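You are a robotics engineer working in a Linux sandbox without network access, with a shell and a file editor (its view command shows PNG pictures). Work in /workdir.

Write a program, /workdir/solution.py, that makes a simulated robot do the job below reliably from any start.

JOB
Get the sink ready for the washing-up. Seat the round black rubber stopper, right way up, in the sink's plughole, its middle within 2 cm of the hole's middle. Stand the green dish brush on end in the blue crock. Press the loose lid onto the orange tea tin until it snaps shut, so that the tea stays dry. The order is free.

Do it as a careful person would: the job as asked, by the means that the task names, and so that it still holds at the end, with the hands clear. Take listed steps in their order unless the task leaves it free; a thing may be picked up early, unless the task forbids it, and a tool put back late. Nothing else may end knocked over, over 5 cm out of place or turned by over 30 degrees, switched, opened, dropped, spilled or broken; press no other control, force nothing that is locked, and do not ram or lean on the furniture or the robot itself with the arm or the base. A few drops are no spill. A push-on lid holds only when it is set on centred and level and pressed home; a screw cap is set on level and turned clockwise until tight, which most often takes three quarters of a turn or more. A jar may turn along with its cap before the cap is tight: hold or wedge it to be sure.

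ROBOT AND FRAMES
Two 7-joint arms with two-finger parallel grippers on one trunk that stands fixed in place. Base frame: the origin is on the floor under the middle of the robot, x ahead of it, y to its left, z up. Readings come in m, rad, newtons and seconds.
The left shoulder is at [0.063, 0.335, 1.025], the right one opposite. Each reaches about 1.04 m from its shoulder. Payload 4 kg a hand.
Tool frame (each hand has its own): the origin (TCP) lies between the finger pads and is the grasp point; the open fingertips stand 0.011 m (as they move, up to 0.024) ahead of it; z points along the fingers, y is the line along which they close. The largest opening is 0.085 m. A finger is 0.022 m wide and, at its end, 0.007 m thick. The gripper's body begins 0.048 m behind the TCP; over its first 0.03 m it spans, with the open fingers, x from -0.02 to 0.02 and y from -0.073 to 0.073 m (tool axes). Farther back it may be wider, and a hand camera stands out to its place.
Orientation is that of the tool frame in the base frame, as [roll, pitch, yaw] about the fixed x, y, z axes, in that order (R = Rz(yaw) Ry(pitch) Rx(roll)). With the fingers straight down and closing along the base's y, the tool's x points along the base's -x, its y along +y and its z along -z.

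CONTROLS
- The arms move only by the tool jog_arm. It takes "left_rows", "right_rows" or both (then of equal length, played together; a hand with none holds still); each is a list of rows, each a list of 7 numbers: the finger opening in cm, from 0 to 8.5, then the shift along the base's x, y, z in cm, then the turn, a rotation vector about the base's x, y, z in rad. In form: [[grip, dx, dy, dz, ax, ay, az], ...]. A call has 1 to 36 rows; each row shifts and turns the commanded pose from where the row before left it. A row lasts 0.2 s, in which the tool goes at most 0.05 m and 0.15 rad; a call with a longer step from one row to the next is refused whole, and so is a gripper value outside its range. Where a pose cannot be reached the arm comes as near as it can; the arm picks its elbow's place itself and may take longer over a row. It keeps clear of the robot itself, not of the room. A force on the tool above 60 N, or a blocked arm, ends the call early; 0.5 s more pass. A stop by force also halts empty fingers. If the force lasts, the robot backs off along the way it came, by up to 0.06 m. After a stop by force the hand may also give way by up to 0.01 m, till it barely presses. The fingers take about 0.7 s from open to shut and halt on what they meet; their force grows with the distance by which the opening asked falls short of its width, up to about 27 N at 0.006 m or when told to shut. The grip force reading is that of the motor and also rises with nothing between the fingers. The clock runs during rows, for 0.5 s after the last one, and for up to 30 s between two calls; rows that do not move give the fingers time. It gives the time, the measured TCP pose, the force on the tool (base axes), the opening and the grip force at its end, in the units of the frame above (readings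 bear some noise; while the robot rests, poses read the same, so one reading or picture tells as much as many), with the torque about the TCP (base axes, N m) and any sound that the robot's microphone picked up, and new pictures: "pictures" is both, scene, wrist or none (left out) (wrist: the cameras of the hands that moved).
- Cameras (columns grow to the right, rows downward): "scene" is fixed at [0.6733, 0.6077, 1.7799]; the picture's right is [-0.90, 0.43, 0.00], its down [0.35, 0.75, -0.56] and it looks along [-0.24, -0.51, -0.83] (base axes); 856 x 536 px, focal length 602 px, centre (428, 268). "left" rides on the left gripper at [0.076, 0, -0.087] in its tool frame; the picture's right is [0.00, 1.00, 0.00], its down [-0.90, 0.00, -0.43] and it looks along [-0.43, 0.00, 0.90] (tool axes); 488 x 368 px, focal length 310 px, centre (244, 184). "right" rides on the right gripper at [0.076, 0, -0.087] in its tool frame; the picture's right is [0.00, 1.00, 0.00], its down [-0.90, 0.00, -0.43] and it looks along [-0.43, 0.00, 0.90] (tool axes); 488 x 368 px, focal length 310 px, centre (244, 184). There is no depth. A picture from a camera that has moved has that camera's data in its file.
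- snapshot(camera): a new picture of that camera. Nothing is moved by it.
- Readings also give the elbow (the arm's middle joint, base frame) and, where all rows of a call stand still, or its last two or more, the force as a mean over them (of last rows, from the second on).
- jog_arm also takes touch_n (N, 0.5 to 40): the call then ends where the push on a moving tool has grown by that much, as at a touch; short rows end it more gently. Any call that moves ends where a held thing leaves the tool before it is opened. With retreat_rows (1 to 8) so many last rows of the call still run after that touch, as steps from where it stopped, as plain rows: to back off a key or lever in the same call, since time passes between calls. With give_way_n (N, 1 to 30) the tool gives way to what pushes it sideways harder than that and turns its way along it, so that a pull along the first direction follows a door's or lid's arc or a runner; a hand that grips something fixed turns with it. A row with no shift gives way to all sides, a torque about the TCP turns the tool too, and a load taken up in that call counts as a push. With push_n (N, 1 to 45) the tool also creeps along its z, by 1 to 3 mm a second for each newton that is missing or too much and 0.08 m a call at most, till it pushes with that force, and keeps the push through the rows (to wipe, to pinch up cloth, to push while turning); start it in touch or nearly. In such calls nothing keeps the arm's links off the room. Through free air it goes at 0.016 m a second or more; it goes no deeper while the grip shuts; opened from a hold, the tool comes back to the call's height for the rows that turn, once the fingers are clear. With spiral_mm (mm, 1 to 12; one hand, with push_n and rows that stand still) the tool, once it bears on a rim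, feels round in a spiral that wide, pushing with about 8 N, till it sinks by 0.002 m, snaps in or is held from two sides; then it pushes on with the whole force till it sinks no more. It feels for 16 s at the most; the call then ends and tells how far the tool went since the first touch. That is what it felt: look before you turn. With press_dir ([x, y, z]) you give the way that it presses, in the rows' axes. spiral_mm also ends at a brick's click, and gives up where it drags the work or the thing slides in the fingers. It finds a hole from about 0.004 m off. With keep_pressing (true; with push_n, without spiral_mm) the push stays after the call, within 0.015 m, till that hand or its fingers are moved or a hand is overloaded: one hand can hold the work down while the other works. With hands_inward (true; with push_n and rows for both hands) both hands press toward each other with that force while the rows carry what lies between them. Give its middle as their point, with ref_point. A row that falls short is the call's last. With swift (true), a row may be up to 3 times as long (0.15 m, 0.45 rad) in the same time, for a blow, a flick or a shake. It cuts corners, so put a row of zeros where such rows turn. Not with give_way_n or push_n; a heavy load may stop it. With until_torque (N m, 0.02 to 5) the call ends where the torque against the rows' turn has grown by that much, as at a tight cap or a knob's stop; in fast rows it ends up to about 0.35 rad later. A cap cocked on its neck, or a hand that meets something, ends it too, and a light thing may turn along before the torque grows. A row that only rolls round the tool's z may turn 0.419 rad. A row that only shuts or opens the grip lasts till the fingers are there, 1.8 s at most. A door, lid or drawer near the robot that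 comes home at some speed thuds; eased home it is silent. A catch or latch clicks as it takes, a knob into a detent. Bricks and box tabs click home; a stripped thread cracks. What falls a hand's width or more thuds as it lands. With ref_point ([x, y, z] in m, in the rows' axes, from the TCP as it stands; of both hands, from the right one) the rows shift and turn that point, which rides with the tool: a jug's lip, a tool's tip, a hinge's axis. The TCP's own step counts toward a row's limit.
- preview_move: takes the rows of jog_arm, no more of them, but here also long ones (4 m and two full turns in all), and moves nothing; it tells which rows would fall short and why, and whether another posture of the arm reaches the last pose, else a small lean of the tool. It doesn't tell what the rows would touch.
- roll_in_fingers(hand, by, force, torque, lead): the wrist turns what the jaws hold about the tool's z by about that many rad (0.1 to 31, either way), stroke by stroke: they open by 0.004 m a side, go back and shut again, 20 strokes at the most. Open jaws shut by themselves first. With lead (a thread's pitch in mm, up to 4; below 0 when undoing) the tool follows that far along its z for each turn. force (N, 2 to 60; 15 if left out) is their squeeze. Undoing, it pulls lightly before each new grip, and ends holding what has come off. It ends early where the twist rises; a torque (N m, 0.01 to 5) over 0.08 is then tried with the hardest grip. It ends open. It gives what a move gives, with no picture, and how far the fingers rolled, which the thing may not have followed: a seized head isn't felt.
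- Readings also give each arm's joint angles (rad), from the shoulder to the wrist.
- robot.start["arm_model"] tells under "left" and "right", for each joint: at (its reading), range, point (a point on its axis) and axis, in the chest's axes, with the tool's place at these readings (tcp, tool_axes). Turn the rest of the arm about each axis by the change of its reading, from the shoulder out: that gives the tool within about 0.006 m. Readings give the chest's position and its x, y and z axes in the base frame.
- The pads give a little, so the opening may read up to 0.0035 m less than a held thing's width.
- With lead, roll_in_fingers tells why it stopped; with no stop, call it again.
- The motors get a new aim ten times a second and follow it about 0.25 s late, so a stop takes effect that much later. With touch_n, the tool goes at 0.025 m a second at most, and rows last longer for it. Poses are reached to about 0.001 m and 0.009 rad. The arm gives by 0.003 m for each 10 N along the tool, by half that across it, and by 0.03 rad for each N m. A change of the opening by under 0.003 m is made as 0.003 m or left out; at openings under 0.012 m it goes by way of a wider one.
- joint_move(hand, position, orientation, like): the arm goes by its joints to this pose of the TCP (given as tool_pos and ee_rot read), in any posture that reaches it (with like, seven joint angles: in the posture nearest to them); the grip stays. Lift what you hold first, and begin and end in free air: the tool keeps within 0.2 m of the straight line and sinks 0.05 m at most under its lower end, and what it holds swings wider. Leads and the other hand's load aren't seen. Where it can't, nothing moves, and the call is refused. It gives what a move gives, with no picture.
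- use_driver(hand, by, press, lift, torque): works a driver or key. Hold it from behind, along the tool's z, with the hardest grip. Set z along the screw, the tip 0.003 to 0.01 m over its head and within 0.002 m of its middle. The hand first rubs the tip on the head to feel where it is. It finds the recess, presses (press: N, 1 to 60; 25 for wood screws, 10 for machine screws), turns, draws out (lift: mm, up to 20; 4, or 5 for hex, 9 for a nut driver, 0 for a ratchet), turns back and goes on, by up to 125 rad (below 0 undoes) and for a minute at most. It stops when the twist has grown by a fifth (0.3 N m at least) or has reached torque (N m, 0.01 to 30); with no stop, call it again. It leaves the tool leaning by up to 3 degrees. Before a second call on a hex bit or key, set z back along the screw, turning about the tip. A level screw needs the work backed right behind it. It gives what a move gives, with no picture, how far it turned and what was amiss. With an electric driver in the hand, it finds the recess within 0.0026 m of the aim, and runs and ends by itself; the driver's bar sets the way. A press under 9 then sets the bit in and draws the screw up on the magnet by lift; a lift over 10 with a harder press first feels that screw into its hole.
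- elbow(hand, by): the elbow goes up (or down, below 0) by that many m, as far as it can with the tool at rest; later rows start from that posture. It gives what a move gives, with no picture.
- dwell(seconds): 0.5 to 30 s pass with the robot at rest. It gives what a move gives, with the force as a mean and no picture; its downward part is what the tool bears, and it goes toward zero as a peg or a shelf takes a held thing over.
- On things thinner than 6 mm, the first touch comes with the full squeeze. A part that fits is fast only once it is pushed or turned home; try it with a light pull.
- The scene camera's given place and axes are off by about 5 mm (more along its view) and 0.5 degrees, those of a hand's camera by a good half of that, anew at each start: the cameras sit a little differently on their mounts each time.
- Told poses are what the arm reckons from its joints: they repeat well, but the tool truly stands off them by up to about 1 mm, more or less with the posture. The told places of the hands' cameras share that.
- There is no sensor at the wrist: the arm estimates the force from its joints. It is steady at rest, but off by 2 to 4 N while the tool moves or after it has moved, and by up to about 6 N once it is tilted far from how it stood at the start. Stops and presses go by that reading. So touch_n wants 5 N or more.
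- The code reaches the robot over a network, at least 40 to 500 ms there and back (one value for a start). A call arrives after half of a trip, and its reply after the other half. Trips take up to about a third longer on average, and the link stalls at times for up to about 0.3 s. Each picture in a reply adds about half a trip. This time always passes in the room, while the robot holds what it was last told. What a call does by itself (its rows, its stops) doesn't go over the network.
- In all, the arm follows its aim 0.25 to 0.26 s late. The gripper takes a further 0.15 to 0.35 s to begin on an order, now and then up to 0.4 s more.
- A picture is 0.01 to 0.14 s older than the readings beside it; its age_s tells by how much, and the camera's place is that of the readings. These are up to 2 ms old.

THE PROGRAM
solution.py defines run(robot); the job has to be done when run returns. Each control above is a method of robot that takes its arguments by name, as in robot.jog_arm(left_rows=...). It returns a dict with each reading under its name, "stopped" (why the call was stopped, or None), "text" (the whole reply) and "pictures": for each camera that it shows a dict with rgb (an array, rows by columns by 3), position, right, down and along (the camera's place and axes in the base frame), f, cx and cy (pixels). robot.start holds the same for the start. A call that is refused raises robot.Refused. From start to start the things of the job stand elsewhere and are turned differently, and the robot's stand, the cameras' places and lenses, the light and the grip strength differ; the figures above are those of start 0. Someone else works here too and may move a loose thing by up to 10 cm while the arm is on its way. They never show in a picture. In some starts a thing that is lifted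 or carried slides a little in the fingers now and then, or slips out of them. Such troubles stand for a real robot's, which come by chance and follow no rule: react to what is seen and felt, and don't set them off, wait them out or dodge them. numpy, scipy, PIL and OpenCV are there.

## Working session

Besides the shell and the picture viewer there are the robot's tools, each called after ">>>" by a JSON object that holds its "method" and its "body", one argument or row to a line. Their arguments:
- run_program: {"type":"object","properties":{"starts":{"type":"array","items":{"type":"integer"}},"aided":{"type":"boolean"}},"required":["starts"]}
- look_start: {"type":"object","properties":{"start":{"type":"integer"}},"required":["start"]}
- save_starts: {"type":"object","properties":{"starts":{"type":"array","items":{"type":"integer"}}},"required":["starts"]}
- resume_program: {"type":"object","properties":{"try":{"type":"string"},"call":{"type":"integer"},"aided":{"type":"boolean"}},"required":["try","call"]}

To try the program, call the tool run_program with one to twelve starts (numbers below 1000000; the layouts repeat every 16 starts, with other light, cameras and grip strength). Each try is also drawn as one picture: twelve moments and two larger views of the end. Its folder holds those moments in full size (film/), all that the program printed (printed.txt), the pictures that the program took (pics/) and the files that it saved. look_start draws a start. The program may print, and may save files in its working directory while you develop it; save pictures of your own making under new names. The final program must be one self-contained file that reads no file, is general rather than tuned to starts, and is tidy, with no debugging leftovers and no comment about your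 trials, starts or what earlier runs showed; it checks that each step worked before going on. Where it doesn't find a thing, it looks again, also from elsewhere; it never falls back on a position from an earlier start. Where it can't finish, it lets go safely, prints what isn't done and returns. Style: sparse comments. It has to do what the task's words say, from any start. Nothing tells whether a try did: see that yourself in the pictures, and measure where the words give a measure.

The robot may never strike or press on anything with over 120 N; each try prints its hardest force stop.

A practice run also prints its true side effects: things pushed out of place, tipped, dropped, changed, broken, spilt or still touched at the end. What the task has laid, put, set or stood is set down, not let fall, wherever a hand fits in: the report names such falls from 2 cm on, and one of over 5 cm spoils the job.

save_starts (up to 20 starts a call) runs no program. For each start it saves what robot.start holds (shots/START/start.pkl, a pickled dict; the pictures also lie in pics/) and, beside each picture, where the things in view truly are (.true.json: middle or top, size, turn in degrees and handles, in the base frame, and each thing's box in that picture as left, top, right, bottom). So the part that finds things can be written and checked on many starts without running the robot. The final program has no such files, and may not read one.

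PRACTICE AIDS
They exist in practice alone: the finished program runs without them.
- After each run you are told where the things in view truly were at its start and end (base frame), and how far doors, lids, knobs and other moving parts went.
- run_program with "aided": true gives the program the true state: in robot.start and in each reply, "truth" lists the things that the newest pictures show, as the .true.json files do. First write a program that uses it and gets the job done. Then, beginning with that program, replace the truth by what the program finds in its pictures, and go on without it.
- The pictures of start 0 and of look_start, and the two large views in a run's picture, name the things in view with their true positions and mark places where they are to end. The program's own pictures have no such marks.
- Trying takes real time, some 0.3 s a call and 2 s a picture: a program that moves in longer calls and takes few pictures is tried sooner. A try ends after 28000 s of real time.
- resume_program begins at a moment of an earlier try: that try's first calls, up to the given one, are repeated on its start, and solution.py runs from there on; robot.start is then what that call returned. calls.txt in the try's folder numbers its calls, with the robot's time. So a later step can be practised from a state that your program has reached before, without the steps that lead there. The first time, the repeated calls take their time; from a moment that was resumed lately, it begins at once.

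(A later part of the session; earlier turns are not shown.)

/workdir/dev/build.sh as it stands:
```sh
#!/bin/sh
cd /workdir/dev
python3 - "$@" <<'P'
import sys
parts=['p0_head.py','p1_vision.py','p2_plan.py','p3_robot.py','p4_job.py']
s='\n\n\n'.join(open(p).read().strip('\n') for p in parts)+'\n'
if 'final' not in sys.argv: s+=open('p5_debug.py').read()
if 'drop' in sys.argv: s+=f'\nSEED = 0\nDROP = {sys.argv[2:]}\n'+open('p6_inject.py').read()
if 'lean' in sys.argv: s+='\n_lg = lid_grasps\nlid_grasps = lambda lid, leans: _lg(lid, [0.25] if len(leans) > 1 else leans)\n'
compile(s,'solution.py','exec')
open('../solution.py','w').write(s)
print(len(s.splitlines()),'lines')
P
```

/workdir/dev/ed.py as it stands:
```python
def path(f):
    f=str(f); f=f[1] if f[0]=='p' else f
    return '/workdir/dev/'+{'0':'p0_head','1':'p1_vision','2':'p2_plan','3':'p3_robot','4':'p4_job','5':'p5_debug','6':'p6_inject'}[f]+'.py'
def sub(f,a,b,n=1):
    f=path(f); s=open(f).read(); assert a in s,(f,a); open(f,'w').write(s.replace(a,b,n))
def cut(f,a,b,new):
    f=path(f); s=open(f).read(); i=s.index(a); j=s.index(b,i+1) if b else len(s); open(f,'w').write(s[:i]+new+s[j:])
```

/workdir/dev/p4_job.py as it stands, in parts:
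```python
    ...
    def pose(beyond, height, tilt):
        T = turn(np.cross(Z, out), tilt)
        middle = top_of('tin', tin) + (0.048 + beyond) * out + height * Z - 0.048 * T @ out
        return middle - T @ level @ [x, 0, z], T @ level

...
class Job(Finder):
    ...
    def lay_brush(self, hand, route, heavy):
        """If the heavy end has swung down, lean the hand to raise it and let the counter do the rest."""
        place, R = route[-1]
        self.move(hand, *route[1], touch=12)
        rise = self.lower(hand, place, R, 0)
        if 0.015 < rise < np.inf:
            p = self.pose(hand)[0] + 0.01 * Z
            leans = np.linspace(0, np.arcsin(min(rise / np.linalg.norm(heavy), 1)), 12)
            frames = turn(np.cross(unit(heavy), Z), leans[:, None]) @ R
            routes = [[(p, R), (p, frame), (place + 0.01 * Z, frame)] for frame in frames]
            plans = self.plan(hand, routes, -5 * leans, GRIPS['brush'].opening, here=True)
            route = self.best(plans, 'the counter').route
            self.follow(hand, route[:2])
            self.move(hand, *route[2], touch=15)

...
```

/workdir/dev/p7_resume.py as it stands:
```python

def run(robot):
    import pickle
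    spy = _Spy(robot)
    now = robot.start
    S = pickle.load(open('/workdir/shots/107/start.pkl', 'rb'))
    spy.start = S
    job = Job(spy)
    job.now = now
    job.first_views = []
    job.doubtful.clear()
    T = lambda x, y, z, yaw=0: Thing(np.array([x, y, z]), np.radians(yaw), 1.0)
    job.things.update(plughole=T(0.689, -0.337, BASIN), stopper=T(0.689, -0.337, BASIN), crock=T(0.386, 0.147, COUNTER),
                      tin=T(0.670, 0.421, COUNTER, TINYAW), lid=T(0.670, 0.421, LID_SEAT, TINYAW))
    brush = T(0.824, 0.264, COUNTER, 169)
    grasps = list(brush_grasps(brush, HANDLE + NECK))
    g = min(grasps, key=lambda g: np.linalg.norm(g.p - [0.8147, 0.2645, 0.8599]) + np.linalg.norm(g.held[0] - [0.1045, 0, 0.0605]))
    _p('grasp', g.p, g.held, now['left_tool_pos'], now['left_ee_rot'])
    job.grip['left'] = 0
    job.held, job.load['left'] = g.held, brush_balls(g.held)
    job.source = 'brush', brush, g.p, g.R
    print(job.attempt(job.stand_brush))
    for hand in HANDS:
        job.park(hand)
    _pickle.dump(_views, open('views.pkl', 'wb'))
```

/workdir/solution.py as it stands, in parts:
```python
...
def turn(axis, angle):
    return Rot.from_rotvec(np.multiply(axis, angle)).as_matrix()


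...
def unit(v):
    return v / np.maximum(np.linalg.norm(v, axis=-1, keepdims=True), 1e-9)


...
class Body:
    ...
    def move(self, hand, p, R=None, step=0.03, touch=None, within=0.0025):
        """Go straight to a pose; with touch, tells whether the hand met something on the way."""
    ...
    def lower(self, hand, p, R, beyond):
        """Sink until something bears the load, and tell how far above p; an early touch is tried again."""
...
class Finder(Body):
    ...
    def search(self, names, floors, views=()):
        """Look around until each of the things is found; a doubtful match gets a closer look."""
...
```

```bash
cd /workdir; head -70 runs/027_start107/log.txt | cut -c1-220; grep -n -B12 -A25 "slipped" runs/027_start107/log.txt | cut -c1-200 | head -80
```

```text
[0] grasp [0.81330297 0.26607929 0.85922724] [[ 1.04501491e-01 -3.13868327e-17  6.04593958e-02]
 [ 8.74915538e-01 -4.50377299e-16  4.84275543e-01]
 [ 0.00000000e+00  0.00000000e+00  0.00000000e+00]] [0.7474, 0.2654, 1.0751] [3.14, -0.347, -0.198]
[0] plan ('left', 840, 882, (2.62)) 1.1s
[1]    T dish brush [0.698, 0.18, 1.048] -54.0 104
[2]    T dish brush [0.613, 0.117, 1.063] -101.0 108
[2] begin ('a free spot', 'left', (2.62), [0.618, 0.139, 1.077], [-0.07, -0.34, -0.94], '') 0.0s
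[3]    T dish brush [0.64, 0.117, 0.933] -103.0 110
[3]    stop jog_arm stopped in row 6 (left hand): the force on the tool changed by as much None [0.6458, 0.1389, 0.9457] [-1.2, 0.3, 1.6]
[3] SLID brush [1.0, 1.0, -5.0] tilt 110 z 0.933 after 10.0
[4]    stop jog_arm stopped in row 1 (left hand): the force on the tool changed by as much None [0.6459, 0.1394, 0.9457] [-0.4, 0.1, 1.3]
[5]    stop jog_arm stopped in row 1 (left hand): the force on the tool changed by as much None [0.6455, 0.1387, 0.9461] [-0.8, 0.4, 1.2]
[6]    stop jog_arm stopped in row 1 (left hand): the force on the tool changed by as much None [0.6455, 0.1389, 0.9461] [-0.9, 0.4, 1.0]
[6] lower 0.0869 0.0s
[6] plan ('left', 12, 12, (-5.05)) 0.0s
[7]    T dish brush [0.64, 0.117, 0.943] -103.0 109
[8]    T dish brush [0.644, 0.127, 0.941] 78.0 72
[8]    stop jog_arm stopped in row 9 (left hand): the force on the tool changed by as much None [0.6458, 0.1368, 0.9654] [-0.6, 0.4, -0.9]
[8] set_down TROUBLE something is in the way
[10]    T dish brush [0.644, 0.128, 0.971] 78.0 72
[11]    T dish brush [0.616, 0.129, 1.051] 79.0 72
[12] plan ('left', 840, 870, (2.38)) 1.1s
[13]    T dish brush [0.575, 0.116, 1.063] -133.0 109
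[13] begin ('a free spot', 'left', (2.38), [0.59, 0.133, 1.077], [-0.22, -0.26, -0.94], '') 0.0s
[14]    T dish brush [0.635, 0.119, 0.932] -134.0 112
[14]    stop jog_arm stopped in row 6 (left hand): the force on the tool changed by as much None [0.6507, 0.1348, 0.9449] [-2.0, 0.7, 0.7]
[15]    stop jog_arm stopped in row 1 (left hand): the force on the tool changed by as much None [0.6509, 0.135, 0.9448] [-1.6, 0.6, 1.2]
[16]    stop jog_arm stopped in row 1 (left hand): the force on the tool changed by as much None [0.6509, 0.1348, 0.9448] [-1.5, 0.9, 0.9]
[17]    stop jog_arm stopped in row 1 (left hand): the force on the tool changed by as much None [0.6509, 0.1347, 0.9448] [-1.7, 0.4, 0.6]
[17] lower 0.0856 0.0s
[17] plan ('left', 12, 12, (-4.8)) 0.0s
[18]    T dish brush [0.635, 0.118, 0.942] -134.0 112
[19]    T dish brush [0.64, 0.121, 0.943] 56.0 84
[19]    stop jog_arm stopped in row 7 (left hand): the force on the tool changed by as much None [0.6504, 0.1309, 0.9648] [0.2, -0.9, -1.3]
[19] set_down TROUBLE something is in the way
[21]    T dish brush [0.64, 0.122, 0.973] 56.0 85
[22]    T dish brush [0.58, 0.123, 1.055] 56.0 85
[23] plan ('left', 840, 836, (2.55)) 1.1s
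[24]    T dish brush [0.575, 0.117, 1.065] -134.0 111
[24] begin ('a free spot', 'left', (2.55), [0.59, 0.133, 1.077], [-0.22, -0.26, -0.94], '') 0.0s
[25]    T dish brush [0.634, 0.117, 0.932] -134.0 112
[25]    stop jog_arm stopped in row 6 (left hand): the force on the tool changed by as much None [0.6496, 0.1335, 0.9443] [-2.1, -0.6, 1.8]
[26]    stop jog_arm stopped in row 1 (left hand): the force on the tool changed by as much None [0.6477, 0.133, 0.9445] [-2.0, 1.0, 1.8]
[27]    stop jog_arm stopped in row 1 (left hand): the force on the tool changed by as much None [0.6479, 0.133, 0.9446] [-1.7, 0.3, 1.3]
[28]    stop jog_arm stopped in row 1 (left hand): the force on the tool changed by as much None [0.6479, 0.1332, 0.9446] [-1.8, 0.4, 0.9]
[28] lower 0.0854 0.0s
[28] plan ('left', 12, 12, (-4.82)) 0.0s
[29]    T dish brush [0.632, 0.117, 0.941] -135.0 112
[30]    T dish brush [0.639, 0.122, 0.942] 51.0 76
[30]    stop jog_arm stopped in row 8 (left hand): the force on the tool changed by as much None [0.6475, 0.13, 0.9657] [0.1, 0.1, -1.3]
[30] set_down TROUBLE something is in the way
[32]    T dish brush [0.639, 0.122, 0.972] 51.0 77
[33]    T dish brush [0.582, 0.125, 1.053] 51.0 77
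[34] plan ('left', 840, 839, (2.48)) 1.0s
[35]    T dish brush [0.578, 0.185, 1.051] 78.0 80
[36]    T dish brush [0.559, 0.259, 1.053] 101.0 89
[37]    T dish brush [0.512, 0.326, 1.058] 119.0 101
[38]    T dish brush [0.452, 0.363, 1.065] 135.0 110
[38] begin ('a free spot', 'left', (2.48), [0.469, 0.346, 1.077], [-0.26, 0.22, -0.94], '') 0.0s
[39]    T dish brush [0.452, 0.362, 0.933] 139.0 109
[39]    stop jog_arm stopped in row 6 (left hand): the force on the tool changed by as much None [0.4688, 0.3456, 0.9396] [-0.1, -0.7, -0.3]
[39] SLID brush [3.0, -0.0, -6.0] tilt 109 z 0.933 after 99.0
[40]    stop jog_arm stopped in row 1 (left hand): the force on the tool changed by as much None [0.4686, 0.3455, 0.9395] [0.1, -1.1, -0.1]
[41]    stop jog_arm stopped in row 1 (left hand): the force on the tool changed by as much None [0.4683, 0.3455, 0.9395] [-0.1, -0.3, 0.5]
[42]    stop jog_arm stopped in row 1 (left hand): the force on the tool changed by as much None [0.4682, 0.3456, 0.9395] [-0.5, -0.3, 0.1]
[42] lower 0.0803 0.0s
[42] plan ('left', 12, 12, (-3.52)) 0.0s
[43]    T dish brush [0.452, 0.362, 0.943] 139.0 109
[44]    T dish brush [0.455, 0.361, 0.942] 119.0 91
[44]    stop jog_arm stopped in row 6 (left hand): the force on the tool changed by as much None [0.4685, 0.3474, 0.9558] [0.2, 0.2, -0.5]
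118-[77] set_down TROUBLE something is in the way
119-[79]    T dish brush [0.507, 0.31, 0.972] -29.0 88
120-[80]    T dish brush [0.506, 0.309, 1.066] -29.0 88
121-[81] plan ('left', 840, 801, (2.67)) 1.1s
122-[82]    T dish brush [0.554, 0.267, 1.069] -104.0 86
123-[83]    T dish brush [0.586, 0.206, 1.068] -116.0 85
124-[84]    T dish brush [0.589, 0.148, 1.071] -124.0 96
125-[85]    T dish brush [0.577, 0.119, 1.074] -131.0 111
126-[85] begin ('a free spot', 'left', (2.67), [0.59, 0.133, 1.077], [-0.22, -0.26, -0.94], '') 0.0s
127-[86]    T dish brush [0.599, 0.07, 0.904] -128.0 143
128-[86]    stop jog_arm stopped in row 7 (left hand): the held thing left the tool; the comman None [0.6564, 0.1328, 0.9239] [-1.6, -0.7, 0.6]
129-[86] SLID brush [55.0, 1.0, 38.0] tilt 143 z 0.904 after 210.5
130:[86] set_down TROUBLE it slipped out of the fingers
131-[87]    T dish brush [0.595, 0.063, 0.895] -129.0 150
132-[88]    T dish brush [0.586, 0.083, 0.844] -126.0 144
133-[91] begin ('a place to look from', 'left', (1.51), [0.352, 0.181, 1.217], [0.2, -0.2, -0.96], '') 0.0s
134-[93] begin ('a place to look from', 'left', (0.42), [0.59, 0.213, 1.207], [0.28, 0.0, -0.96], '') 0.0s
135-[94]   match brush 0.832 1.0 [0.587, 0.079] ([1.4, -3.7], (5.8))
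136-[95] begin ('a resting place', 'left', (0.57), [0.3, 0.5, 1.25], [0.0, 0.0, -1.0], '') 0.0s
137-[95] plan ('left', 64, 365, (2.98)) 0.3s
138-[95] plan ('right', 64, 58, (4.05)) 0.1s
139-[97] begin ('the brush', 'left', (5.15), [0.592, 0.168, 1.077], [-0.17, -0.3, -0.94], '') 0.0s
140-[98] brush_in_place True 0.0s
141-[101] brush_in_place True 0.0s
142-[105]    T dish brush [0.588, 0.082, 0.846] -126.0 135
143-[105] set_grip ('left', 0, 0.0207, [0.6316, 0.1547, 0.8606], 44.7) 0.0s
144-[106]    T dish brush [0.587, 0.082, 0.869] -126.0 135
145-[106] picked brush [[-176.6, -0.0, 83.9], [-939.4, -0.0, 342.9], [-3.8, 0.0, -10.3]]
146-[107]    T dish brush [0.587, 0.082, 0.899] -126.0 135
147-[108]    T dish brush [0.548, 0.094, 1.062] -126.0 135
148-[109]    T dish brush [0.44, 0.145, 1.133] -174.0 103
149-[110]    T dish brush [0.384, 0.159, 1.148] 154.0 90
150-[111]    T dish brush [0.387, 0.119, 1.145] 73.0 107
151-[111] begin ('the crock', 'left', (1.98), [0.386, 0.115, 1.232], [-0.0, -0.85, -0.52], '') 0.0s
152-[113] REFUSED right [-0.38, -0.53, 0.18, 1.04, -0.1, 1.86, -1.52] [-0.38, -1.06, 0.07, 0.88, -0.18, 1.77, -1.33] [-0.04, -0.258, 1.536] other 0.49 [0, 30, 9] own 0.17
153-[114] REFUSED right [-0.38, -0.53, 0.18, 1.04, -0.1, 1.86, -1.52] [-0.37, -0.94, 0.07, 0.77, -0.15, 1.73, -1.49] [-0.011, -0.281, 1.587] other 0.49 [0, 30, 9] own 0.17
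154-[115] REFUSED right [-0.38, -0.53, 0.18, 1.04, -0.1, 1.86, -1.52] [-0.46, -0.99, 0.16, 0.99, -0.35, 1.83, -1.23] [0.022, -0.258, 1.503] other 0.477 [7, 34, 31] own 0.17
155-[116] REFUSED right [-0.38, -0.53, 0.18, 1.04, -0.1, 1.86, -1.52] [-0.21, -0.91, -0.18, 0.9, 0.02, 1.73, -1.86] [0.038, -0.256, 1.547] other 0.482 [7, 22, 34] own 0.17
```

```bash
cd /workdir/dev; python3 - <<'E'
from ed import *
cut(4,"        place, R = route[-1]\n        self.move(hand, *route[1], touch=12)\n","            frames = turn(np.cross(unit(heavy)",
'''        place, R = route[-1]
        if not self.move(hand, *route[1], touch=12):
            self.lower(hand, place, R, 0)
        rise = self.pose(hand)[0][2] - place[2]
        if rise > 0.015:
            p = self.pose(hand)[0] + 0.04 * Z
            leans = np.linspace(0, np.interp(rise / np.linalg.norm(heavy), [0, 0.6, 0.85], [0, 0.65, 1.8]), 16)
''')
E
cd /workdir; sh dev/build.sh; (echo; echo "TINYAW = 170"; cat dev/p7_resume.py) >> solution.py; python3 -m py_compile solution.py && echo ok; grep -n "def lay_brush" -A 18 dev/p4_job.py
```

```text
1461 lines
ok
307:    def lay_brush(self, hand, route, heavy):
308-        """If the heavy end has swung down, lean the hand to raise it and let the counter do the rest."""
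309-        place, R = route[-1]
310-        if not self.move(hand, *route[1], touch=12):
311-            self.lower(hand, place, R, 0)
312-        rise = self.pose(hand)[0][2] - place[2]
313-        if rise > 0.015:
314-            p = self.pose(hand)[0] + 0.04 * Z
315-            leans = np.linspace(0, np.interp(rise / np.linalg.norm(heavy), [0, 0.6, 0.85], [0, 0.65, 1.8]), 16)
316-            frames = turn(np.cross(unit(heavy), Z), leans[:, None]) @ R
317-            routes = [[(p, R), (p, frame), (place + 0.01 * Z, frame)] for frame in frames]
318-            plans = self.plan(hand, routes, -5 * leans, GRIPS['brush'].opening, here=True)
319-            route = self.best(plans, 'the counter').route
320-            self.follow(hand, route[:2])
321-            self.move(hand, *route[2], touch=15)
322-
323-    def seat_stopper(self):
324-        hand, hole = 'right', self.things['plughole']
325-        self.search(['stopper'], [BASIN])
```

>>> {"method": "resume_program", "body": {
  "try": "020_start107",
  "call": 89,
  "aided": true
}}

```text
start 107: the program ran to its end; ended at 349 s after 48 calls; force stops 0; side effects: none; picture: runs/028_start107/film.png
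truly, at the start (base frame, m): rubber sink stopper middle [0.47, -0.22, 0.627], turned -90.0 degrees; sink's plughole top [0.689, -0.337, 0.612], turned -90.0 degrees; dish brush middle [0.824, 0.264, 0.851], turned 169.0 degrees; utensil crock middle [0.386, 0.147, 0.912], turned 45.0 degrees; tea tin middle [0.673, 0.417, 0.888], turned 170.0 degrees; lid middle [0.53, 0.37, 0.841], turned -90.0 degrees
truly, at the end (base frame, m): rubber sink stopper middle [0.685, -0.334, 0.627], turned 166.0 degrees; sink's plughole top [0.689, -0.337, 0.612], turned -90.0 degrees; dish brush middle [0.353, 0.132, 0.943], turned 17.0 degrees; utensil crock middle [0.386, 0.147, 0.912], turned 45.0 degrees; tea tin middle [0.67, 0.421, 0.888], turned 170.0 degrees
truly, parts that move: tap spout turns from 0 (shut) to -50 (open) degrees: 0 at the start, 0 to 0 on the way, 0 at the end; tap lever turns from 0 (shut) to 36 (open) degrees: -0 at the start, -0 to -0 on the way, -0 at the end; tap heat collar turns from 0 (shut) to 40 (open) degrees: 0 at the start, 0 to 0 on the way, 0 at the end
True
```

```bash
cd /workdir; head -40 runs/028_start107/log.txt | cut -c1-220
```

```text
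[0] grasp [0.81330297 0.26607929 0.85922724] [[ 1.04501491e-01 -3.13868327e-17  6.04593958e-02]
 [ 8.74915538e-01 -4.50377299e-16  4.84275543e-01]
 [ 0.00000000e+00  0.00000000e+00  0.00000000e+00]] [0.7472, 0.2654, 1.0767] [3.14, -0.347, -0.198]
[0] plan ('left', 840, 882, (2.62)) 1.0s
[1]    T dish brush [0.698, 0.179, 1.042] -53.0 106
[2]    T dish brush [0.613, 0.115, 1.053] -99.0 111
[2] begin ('a free spot', 'left', (2.62), [0.618, 0.139, 1.077], [-0.07, -0.34, -0.94], '') 0.0s
[3]    T dish brush [0.638, 0.114, 0.932] -99.0 112
[3]    stop jog_arm stopped in row 5 (left hand): the force on the tool changed by as much None [0.6435, 0.138, 0.9559] [-1.6, -0.3, 1.2]
[3] plan ('left', 16, 11, (-4.79)) 0.0s
[4]    T dish brush [0.637, 0.115, 0.971] -101.0 111
[5]    T dish brush [0.644, 0.147, 0.963] 78.0 49
[6]    T dish brush [0.653, 0.141, 0.851] 79.0 2
[6]    stop jog_arm stopped in row 5 (left hand): the force on the tool changed by as much None [0.6508, 0.1246, 0.8794] [-0.9, -0.2, -1.4]
[6] SLID brush [-9.0, 1.0, 1.0] tilt 2 z 0.851 after 21.8
[13] begin ('a place to look from', 'left', (0.29), [0.615, 0.079, 1.077], [0.2, 0.2, -0.96], '') 0.0s
[14]   match brush 0.832 1.0 [0.652, 0.136] ([1.5, -5.1], (-0.6))
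[16] begin ('a resting place', 'left', (0.61), [0.3, 0.5, 1.25], [0.0, 0.0, -1.0], '') 0.0s
[16] plan ('left', 156, 388, (1.37)) 0.3s
[16] plan ('right', 156, 325, (1.16)) 0.3s
[19] begin ('the brush', 'right', (3.6), [0.636, 0.055, 1.077], [0.14, 0.67, -0.73], '') 0.0s
[20] brush_in_place True 0.0s
[23] brush_in_place True 0.0s
[27] set_grip ('right', 0, 0.025, [0.6425, 0.0855, 0.858], 44.8) 0.0s
[28]    T dish brush [0.653, 0.141, 0.877] 79.0 3
[28] picked brush [[120.8, -0.0, 104.4], [800.8, -0.0, 598.9], [-8.1, -0.0, 8.7]]
[29]    T dish brush [0.652, 0.141, 0.907] 79.0 3
[30]    T dish brush [0.646, 0.112, 1.071] 79.0 3
[31]    T dish brush [0.504, 0.157, 1.079] 109.0 36
[32]    T dish brush [0.413, 0.153, 1.122] 129.0 66
[33]    T dish brush [0.398, 0.151, 1.143] -149.0 87
[33] begin ('the crock', 'right', (1.91), [0.394, 0.15, 1.199], [0.62, 0.25, -0.75], '') 0.3s
[35] begin ('a place to look from', 'left', (1.5), [0.247, 0.389, 1.215], [0.5, -0.67, -0.55], '') 0.0s
[36] held_brush ([116.2, 0.0, 108.1], [0.8, -0.0, 0.6]) 0.0s
[36]   match crock 0.832 0.9 [0.388, 0.145] ([2.1, -2.2], '')
[36] plan ('right', 15, 6, (1.71)) 0.0s
[37]    T dish brush [0.395, 0.146, 1.142] -144.0 87
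[38]    T dish brush [0.394, 0.147, 0.953] -154.0 87
[38]    stop jog_arm stopped in row 8 (right hand): the force on the tool changed by as muc None [0.3912, 0.1464, 1.0093] [0.0, -0.6, 0.5]
[38] lower 0.0052 0.0s
```

```bash
cd /workdir; sh dev/build.sh final; awk 'length>120' solution.py; python3 -m pyflakes solution.py 2>&1 | head; python3 - <<'E'
import ast,re
s=open('/workdir/solution.py').read()
t=ast.parse(s)
names=[n.name for n in ast.walk(t) if isinstance(n,(ast.FunctionDef,ast.ClassDef))]
for n in t.body:
    if isinstance(n,ast.Assign):
        names+=[x.id for tg in n.targets for x in ast.walk(tg) if isinstance(x,ast.Name)]
for n in set(names):
    if len(re.findall(r'\b'+n+r'\b',s))<2: print('unused',n)
print([l for l in s.splitlines() if re.search(r'open\(|truth|pickle|print\(',l)])
E
cp solution.py dev/final_v2.py; cat dev/p1_vision.py
```

```text
1362 lines
python3.13: No module named pyflakes
unused run
["                print(f'Trying again: {trouble}')", "            print(f'Not done: {aim}')"]
# ---------------------------------------------------------------- vision

def outline(shape, count=80):
    """Points and counter-clockwise tangents of a rounded square about the origin."""
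    a = (np.arange(count) + 0.5) * 2 * np.pi / count
    far = np.stack([np.cos(a), np.sin(a), 0 * a], 1)
    flat = shape.half - shape.corner
    points = far * shape.half
    for _ in range(8):
        core = np.clip(points, -flat, flat)
        normals = unit(points - core)
        points = points + far * (shape.corner - np.linalg.norm(points - core, axis=1))[:, None]
    return points, np.cross(Z, normals)


class View:
    """A picture with its camera's pose, its colour cues and the pixels that nothing hides."""

    def __init__(self, picture, shift=0.0):
        self.eye = np.array(picture['position']) + shift
        self.axes = np.array([picture[k] for k in ('right', 'down', 'along')])
        self.f = picture['f']
        self.centre = np.array([picture['cx'], picture['cy']]) - 0.5
        rgb = cv2.GaussianBlur(np.asarray(picture['rgb'], np.float32), (0, 0), 0.7)
        r, g, b = cv2.split(rgb)
        self.log = np.log(rgb + 15)
        self.light = self.log.mean(2)
        self.orange = np.minimum((r - g) / (r + 12), 0.7 * (r - b) / (r + 12))
        self.green = (g - np.maximum(r, b)) / (g + 40)
        self.blue = (b - np.maximum(r, g)) / (b + 20)
        self.rubber = 2.5 * (b - r) / (b + r + 15) - self.light
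        self.free = np.ones(r.shape, np.float32)

    def hide(self, balls):
        for *middle, radius in balls:
            depth = (middle - self.eye) @ self.axes[2]
            if depth > radius + 0.01:
                u, v = np.clip(self.project(middle), -5000, 5000)
                cv2.circle(self.free, (int(u), int(v)), int(1.1 * self.f * radius / depth) + 2, 0, -1)
        return self

    def project(self, points):
        local = (points - self.eye) @ self.axes.T
        return self.centre + self.f * local[..., :2] / np.maximum(local[..., 2:], 1e-3)

    def meet(self, pixels, point, normal):
        """Where the rays of these pixels meet a plane."""
        rays = (pixels - self.centre) / self.f @ self.axes[:2] + self.axes[2]
        return self.eye + rays * ((point - self.eye) @ normal / (rays @ normal))[..., None]

    def sample(self, image, pixels, mode='constant'):
        return map_coordinates(image, [pixels[..., 1], pixels[..., 0]], order=1, mode=mode)

    def sees(self, points):
        return self.sample(self.free, self.project(points)) > 0.99

    def warp(self, image, grid, border=cv2.BORDER_REPLICATE):
        return cv2.remap(image, self.project(grid).astype(np.float32), None, cv2.INTER_LINEAR, borderMode=border)


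def fit_edges(view, model, start, spread, image, signed=True, least=0.03):
    """Fit model(parameters) -> (points, tangents) to the edges of image, within spread of start.

    With signed, the image has to fall from the left of a tangent to its right.
    Gives the parameters and, for each point, whether it is in view and whether it lies on an edge.
    """
    start, spread = np.array(start, float), np.array(spread, float)

    def profiles(params, offsets):
        points, tangents = model(params)
        pixels = view.project(points)
        along = unit(view.project(points + 1e-4 * tangents) - pixels)
        normals = np.stack([-along[:, 1], along[:, 0]], 1)
        probes = pixels[:, None] + normals[:, None] * offsets[:, None]
        fall = (view.sample(image, probes - normals[:, None], 'nearest')
                - view.sample(image, probes + normals[:, None], 'nearest'))
        return pixels, normals, fall if signed else np.abs(fall), view.sees(points)

    pixels, normals, fall, seen = profiles(start, np.arange(-60, 61.0))
    slopes = np.array([((view.project(model(start + 0.1 * d)[0]) - pixels) * normals).sum(1) * 10
                       for d in np.diag(spread)])
    tries = np.random.default_rng(0).uniform(-1, 1, (12000, len(start)))
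    cells = np.clip(np.round(tries @ slopes).astype(int) + 60, 0, 120)
    votes = np.tanh(np.maximum(fall, 0) / (4 * least))[np.arange(len(seen)), cells] @ seen
    params = start + spread * tries[votes.argmax()]
    for width in (4, 3, 2):
        offsets = np.arange(-width, width + 0.01, 0.25)
        pixels, normals, fall, seen = profiles(params, offsets)
        best = (fall * np.exp(-0.2 * (offsets / width) ** 2)).argmax(1)
        edge = seen & (fall[np.arange(len(best)), best] > least) & (np.abs(offsets[best]) < width)
        goals = pixels + normals * offsets[best, None]

        def miss(p):
            return ((view.project(model(p)[0]) - goals) * normals).sum(1)

        params = least_squares(lambda p: np.r_[miss(p)[edge], (p - start) / spread], params,
                               loss='soft_l1', f_scale=0.5, x_scale=spread).x
    return params, seen, edge & (np.abs(miss(params)) < 1.5)


# Edges of the open finger pad on the +y side, in the tool frame.
PAD_EDGES = np.array([
    [(0.0113, 0.044, -0.023), (0.0113, 0.044, 0.003)],
    [(0.0113, 0.0492, -0.006), (0.0113, 0.0492, -0.023)],
    [(-0.0107, 0.0428, 0.003), (-0.0107, 0.0428, -0.023)],
    [(0.0063, 0.0427, 0.0103), (-0.0057, 0.0427, 0.0103)],
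    [(0.0113, 0.0482, -0.027), (0.0113, 0.0447, -0.027)],
])


def camera_errors(view, p, R):
    """How far a hand camera sits from its told place (tool axes), if the open fingers show it clearly."""
    edges = np.concatenate([PAD_EDGES, PAD_EDGES[:, ::-1] * [1, -1, 1]])
    points = np.concatenate([np.linspace(a, b, 10) for a, b in edges])
    tangents = np.repeat(unit(edges[:, 0] - edges[:, 1]), 10, 0)
    fits = [fit_edges(view, lambda e: (p + (points - e) @ R.T, tangents @ R.T),
                      [0, 0, z], [0.009, 0.009, 0.006], view.light, least=0.05) for z in (-0.009, 0, 0.009)]
    error, _, on = max(fits, key=lambda fit: fit[2].sum())
    return [error] if on.mean() > 0.8 else []


def ground_grid(low, high, z, step):
    xs, ys = (np.arange(low[i], high[i], step) for i in (0, 1))
    return np.stack(np.broadcast_arrays(xs[None], ys[:, None], z), -1)


def correlate(image, points, weights, step):
    """At each cell, the weighted mean of image over points (relative to the cell)."""
    cells = np.round(points[:, :2] / step).astype(int)
    size = np.abs(cells).max()
    kernel = np.zeros((2 * size + 1,) * 2, np.float32)
    np.add.at(kernel, (cells[:, 1] + size, cells[:, 0] + size), np.divide(weights, len(points)))
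    return cv2.filter2D(image, -1, kernel, borderType=cv2.BORDER_CONSTANT)


def ramp(value, low, high):
    return np.clip((value - low) / (high - low), 0, 1)


def match_outline(view, name, floor, low, high, step=0.002):
    """The best places for a thing in a top view of the region, by its outline and its colour."""
    shape = SHAPES[name]
    grid = ground_grid(np.subtract(low, 0.07), np.add(high, 0.07), floor + shape.top, step)
    free = cv2.erode((view.warp(view.free, grid, cv2.BORDER_CONSTANT) > 0.99).astype(np.float32), None)
    flat = view.warp(view.log, grid)
    gx, gy = (cv2.Sobel(flat, -1, *d, scale=0.25) for d in ((1, 0), (0, 1)))
    cos2, sin2, power = (cv2.GaussianBlur(t.mean(2), (0, 0), 0.9)
                         for t in (gx * gx - gy * gy, 2 * gx * gy, gx * gx + gy * gy))
    cos2, sin2 = (t * free / (power + 0.06 ** 2) for t in (cos2, sin2))
    points, tangents = outline(shape)
    inner = np.concatenate([points * k for k in (0.3, 0.55, 0.8)])

    def mean(image, where):
        return correlate(image * free, where, 1, step) / (correlate(free, where, 1, step) + 1e-3)

    if name in ('lid', 'tin'):
        orange = ramp(view.warp(view.orange, grid), 0.2, 0.35)
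        inside = mean(orange, inner)
        rim = np.maximum(inside, mean(orange, points * 0.92))
        cue = ramp(rim - mean(orange, points * 1.45), -0.1, 0.5) if name == 'lid' else ramp(inside, 0.7, 0.35)
    elif name == 'crock':
        blue = ramp(view.warp(view.blue, grid), 0.05, 0.2)
        around = np.concatenate([points * k for k in (1.03, 1.1, 1.2)])
        cue = ramp(mean(blue, around) - mean(blue, inner), -0.1, 0.1)
    elif name == 'stopper':
        rubber = view.warp(view.rubber, grid)
        cue = ramp(mean(rubber, inner) - mean(rubber, points * 1.25), 0.1, 0.6)
    else:
        busy = np.sqrt(power)
        cue = (mean(busy, inner) - mean(busy, points * 1.5)) / (mean(busy, inner) + 0.03)
    yaws = np.arange(18) * np.pi / 36 if shape.corner < shape.half else [0.0]
    scores = []
    for yaw in yaws:
        at = points @ turn(Z, yaw).T
        twice = 2 * (np.arctan2(tangents[:, 1], tangents[:, 0]) + yaw)
        edge = -correlate(cos2, at, np.cos(twice), step) - correlate(sin2, at, np.sin(twice), step)
        scores.append(edge / np.maximum(correlate(free, at, 1, step), 0.75))
    score = np.max(scores, 0) * cue
    if name == 'plughole':
        score = 0.9 * cue * (correlate(free, points * 1.5, 1, step) > 0.7) + 0.3 * np.max(scores, 0)
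    score[np.any((grid[..., :2] < low) | (grid[..., :2] > high), -1)] = 0
    cell = np.unravel_index(score.argmax(), score.shape)
    return Thing(grid[cell] - shape.top * Z, yaws[np.argmax(scores, 0)[cell]], float(score[cell]))


def fit_outline(view, name, thing):
    """Refine a thing's place on the edges of its top."""
    shape = SHAPES[name]
    points, tangents = outline(shape)
    if name == 'lid':
        # The sides that face the camera show the skirt and its mirror image.
        R = turn(Z, thing.yaw)
        facing = ((view.eye - thing.pos - points @ R.T) * (np.cross(tangents, Z) @ R.T)).sum(1) > 0.008
        points, tangents = points[~facing], tangents[~facing]

    def model(p):
        R = turn(Z, p[2])
        return p[3] * points @ R.T + [p[0], p[1], thing.pos[2] + shape.top], tangents @ R.T

    image = {'lid': view.orange, 'stopper': view.rubber}.get(name, view.light)
    params, seen, on = fit_edges(view, model, [*thing.pos[:2], thing.yaw, 1], [0.004, 0.004, 0.07, 0.03], image,
                                 signed=name in ('lid', 'stopper'))
    if on.sum() < 0.5 * seen.sum():
        return thing
    return Thing(np.array([*params[:2], thing.pos[2]]), params[2], thing.score)


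def main_axis(points):
    return np.linalg.eigh(np.cov(points.T))[1][:, 2]


def green_blobs(view):
    """Pixels of each green patch, largest first, without the dark mirror images."""
    green = (view.green > 0.12) & (view.free > 0)
    if green.sum() < 60:
        return []
    brightest = cv2.dilate(np.where(green, view.log[..., 1], 0), np.ones((31, 31), np.uint8))
    green &= view.log[..., 1] > np.minimum(brightest - 0.55, np.percentile(view.log[..., 1][green], 80) - 0.4)
    green = cv2.morphologyEx(green.astype(np.uint8), cv2.MORPH_OPEN, np.ones((2, 2), np.uint8))
    count, labels, stats, _ = cv2.connectedComponentsWithStats(cv2.dilate(green, np.ones((5, 5), np.uint8)))
    order = 1 + np.argsort(-stats[1:, cv2.CC_STAT_AREA])
    blobs = [np.argwhere((labels == i) & (green > 0))[:, ::-1].astype(float) for i in order[:5]]
    return [b for b in blobs if len(b) > 60]


def match_brush(view, floor, low, high):
    """The brush lying in the region; its score is low unless the whole length shows."""
    best = Thing(np.zeros(3), 0.0, 0.0)
    rings = np.concatenate([outline(Shape(radius, radius, 0), 20)[0] for radius in (0.006, 0.013)])
    for pixels, sense, flat in product(green_blobs(view), (1, -1), (False, True)):
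        points = view.meet(pixels, (floor + 0.02) * Z, Z)
        axis = sense * main_axis(points * [1, 1, 0])
        for _ in range(3):
            line = main_axis(points * [1, 1, 0])
            axis = line * np.sign(line @ axis)
            middle = points.mean(0) * [1, 1, 0] + floor * Z
            along, across = (points - middle) @ axis, (points - middle) @ np.cross(Z, axis)
            tail, head = np.percentile(along, [0.2, 99.8])
            centre = tail + 0.11 if flat else (tail + head) / 2 + 0.002
            brush = Thing(middle + centre * axis, np.arctan2(axis[1], axis[0]), 0.0, flat)
            points = view.meet(pixels, brush_spine(brush, along - centre) + 0.003 * Z, Z)
        end, grip, neck = (min(np.std(np.r_[across[np.abs(along - centre - at) < 0.006], 0]) for at in places) + 1e-4
                           for places in ([-0.088], [-0.062, -0.05], [0.015, 0.025, 0.035]))
        # On its back, the bristles hide the green of the head.
        crown = view.project(brush_spine(brush, 0.088) + rings)
        bristly = (view.sample(view.green, crown).mean() < 0.08
                   and np.abs(np.diff(view.sample(view.light, crown))).mean() > 0.07)
        plain = (bristly == flat and unit(view.eye - brush.pos)[2] > 0.6
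                 and view.sees(brush_spine(brush, [-0.115, 0.115])).all())
        misfit = max((0.16 if flat else 0.195) - (head - tail), head - tail - 0.225)
        whole = plain * ramp(misfit, 0.025, 0) * ramp(grip / neck, 1.0, 1.2) * ramp(end / grip, 1.4, 1.15)
        score = 0.45 * ramp(head - tail, 0.01, 0.04) + 0.55 * whole
        if score > best.score and np.all((brush.pos[:2] > low) & (brush.pos[:2] < high)):
            best = brush._replace(score=float(score))
    return best


def match(view, name, floor, low, high):
    if name == 'brush':
        return match_brush(view, floor, low, high)
    thing = match_outline(view, name, floor, low, high)
    return fit_outline(view, name, thing) if name != 'plughole' and thing.score > 0.4 else thing


def brush_in_place(view, brush):
    """Whether the part of the brush that is in view lies where it was found."""
    along = np.arange(-0.18, 0.181, 0.005)
    points = brush_spine(brush, along)
    bright = np.zeros_like(view.free)
    for pixels in green_blobs(view):
        bright[tuple(pixels.T[::-1].astype(int))] = 1
    ends = brush_spine(brush, 0.11 * np.sign(along))
    clear = np.linalg.norm(np.cross(ends - view.eye, unit(points - view.eye)), axis=1) > 0.016
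    pixels, seen = view.project(points), view.sees(points)
    green = cv2.dilate(view.green, np.ones((7, 7), np.uint8))
    body = view.sample(green, pixels[seen & (along > -0.092) & (along < 0.055)])
    beyond = view.sample(bright, pixels[seen & clear & (np.abs(along) > 0.11)])
    return len(body) > 3 and np.mean(body > 0.1) > 0.85 and beyond.sum() < 1.5


def brush_in_crock(view, crock):
    """Whether green shows within the crock's mouth."""
    mouth = crock.pos + SHAPES['crock'].top * Z
    return any(np.sum(np.linalg.norm(view.meet(pixels, mouth, Z) - mouth, axis=1) < 0.05) > 25
               for pixels in green_blobs(view))


def lid_inverted(view, lid):
    """Whether a close view shows the deep red inside of the lid's skirt."""
    points, tangents = (a @ turn(Z, lid.yaw).T for a in outline(SHAPES['lid']))
    far = (unit(view.eye - lid.pos - points) * np.cross(Z, tangents)).sum(1) > 0.3
    skirt = view.project(lid.pos + 0.97 * points[far, None] + np.outer(np.linspace(0.003, 0.011, 5), Z))
    return far.any() and np.median(view.sample(view.log[..., 0] - view.log[..., 1], skirt)) > 0.93


def held_lid(view, p, R, guess):
    """The held lid's (x, z, pitch) in the tool frame, z being that of its lower edge; the guess if unclear."""
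    points, tangents = outline(SHAPES['lid'])

    def model(params):
        frame, foot = R @ turn(Y, params[2]) @ downward(0), p + R @ [params[0], 0, params[1]]
        facing = (((view.eye - foot) @ frame - points) * np.cross(tangents, Z)).sum(1) > 0.005
        return foot + (points + np.outer(~facing, SHAPES['lid'].top * Z)) @ frame.T, tangents @ frame.T

    params, seen, on = fit_edges(view, model, guess, [0.008, 0.008, 0.15], view.orange)
    if abs(params[2] - guess[2]) < 0.06:
        params[2] = guess[2]
    return params if on.mean() > 0.6 else guess


def held_brush(view, p, R):
    """Tool-frame tip and direction of the held brush's long end; None if unclear."""
    blobs = [(view.meet(pixels, p, R[:, 1]) - p) @ R for pixels in green_blobs(view)]
    blobs = [b for b in blobs if np.linalg.norm(b, axis=1).min() < 0.09 and np.linalg.norm(b, axis=1).max() < 0.25]
    if not blobs:
        return None
    points = np.concatenate(blobs)
    line = main_axis(points)
    line = line * np.sign(points.mean(0) @ line)
    length = np.percentile(points @ line, 99.7) + 0.005
    tip = points[points @ line > length - 0.03].mean(0)
    tip = tip + line * (length - tip @ line)
    if length < 0.1 or not view.sees(p + [tip + 0.007 * line] @ R.T).all():
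        return None
    return tip, line
```

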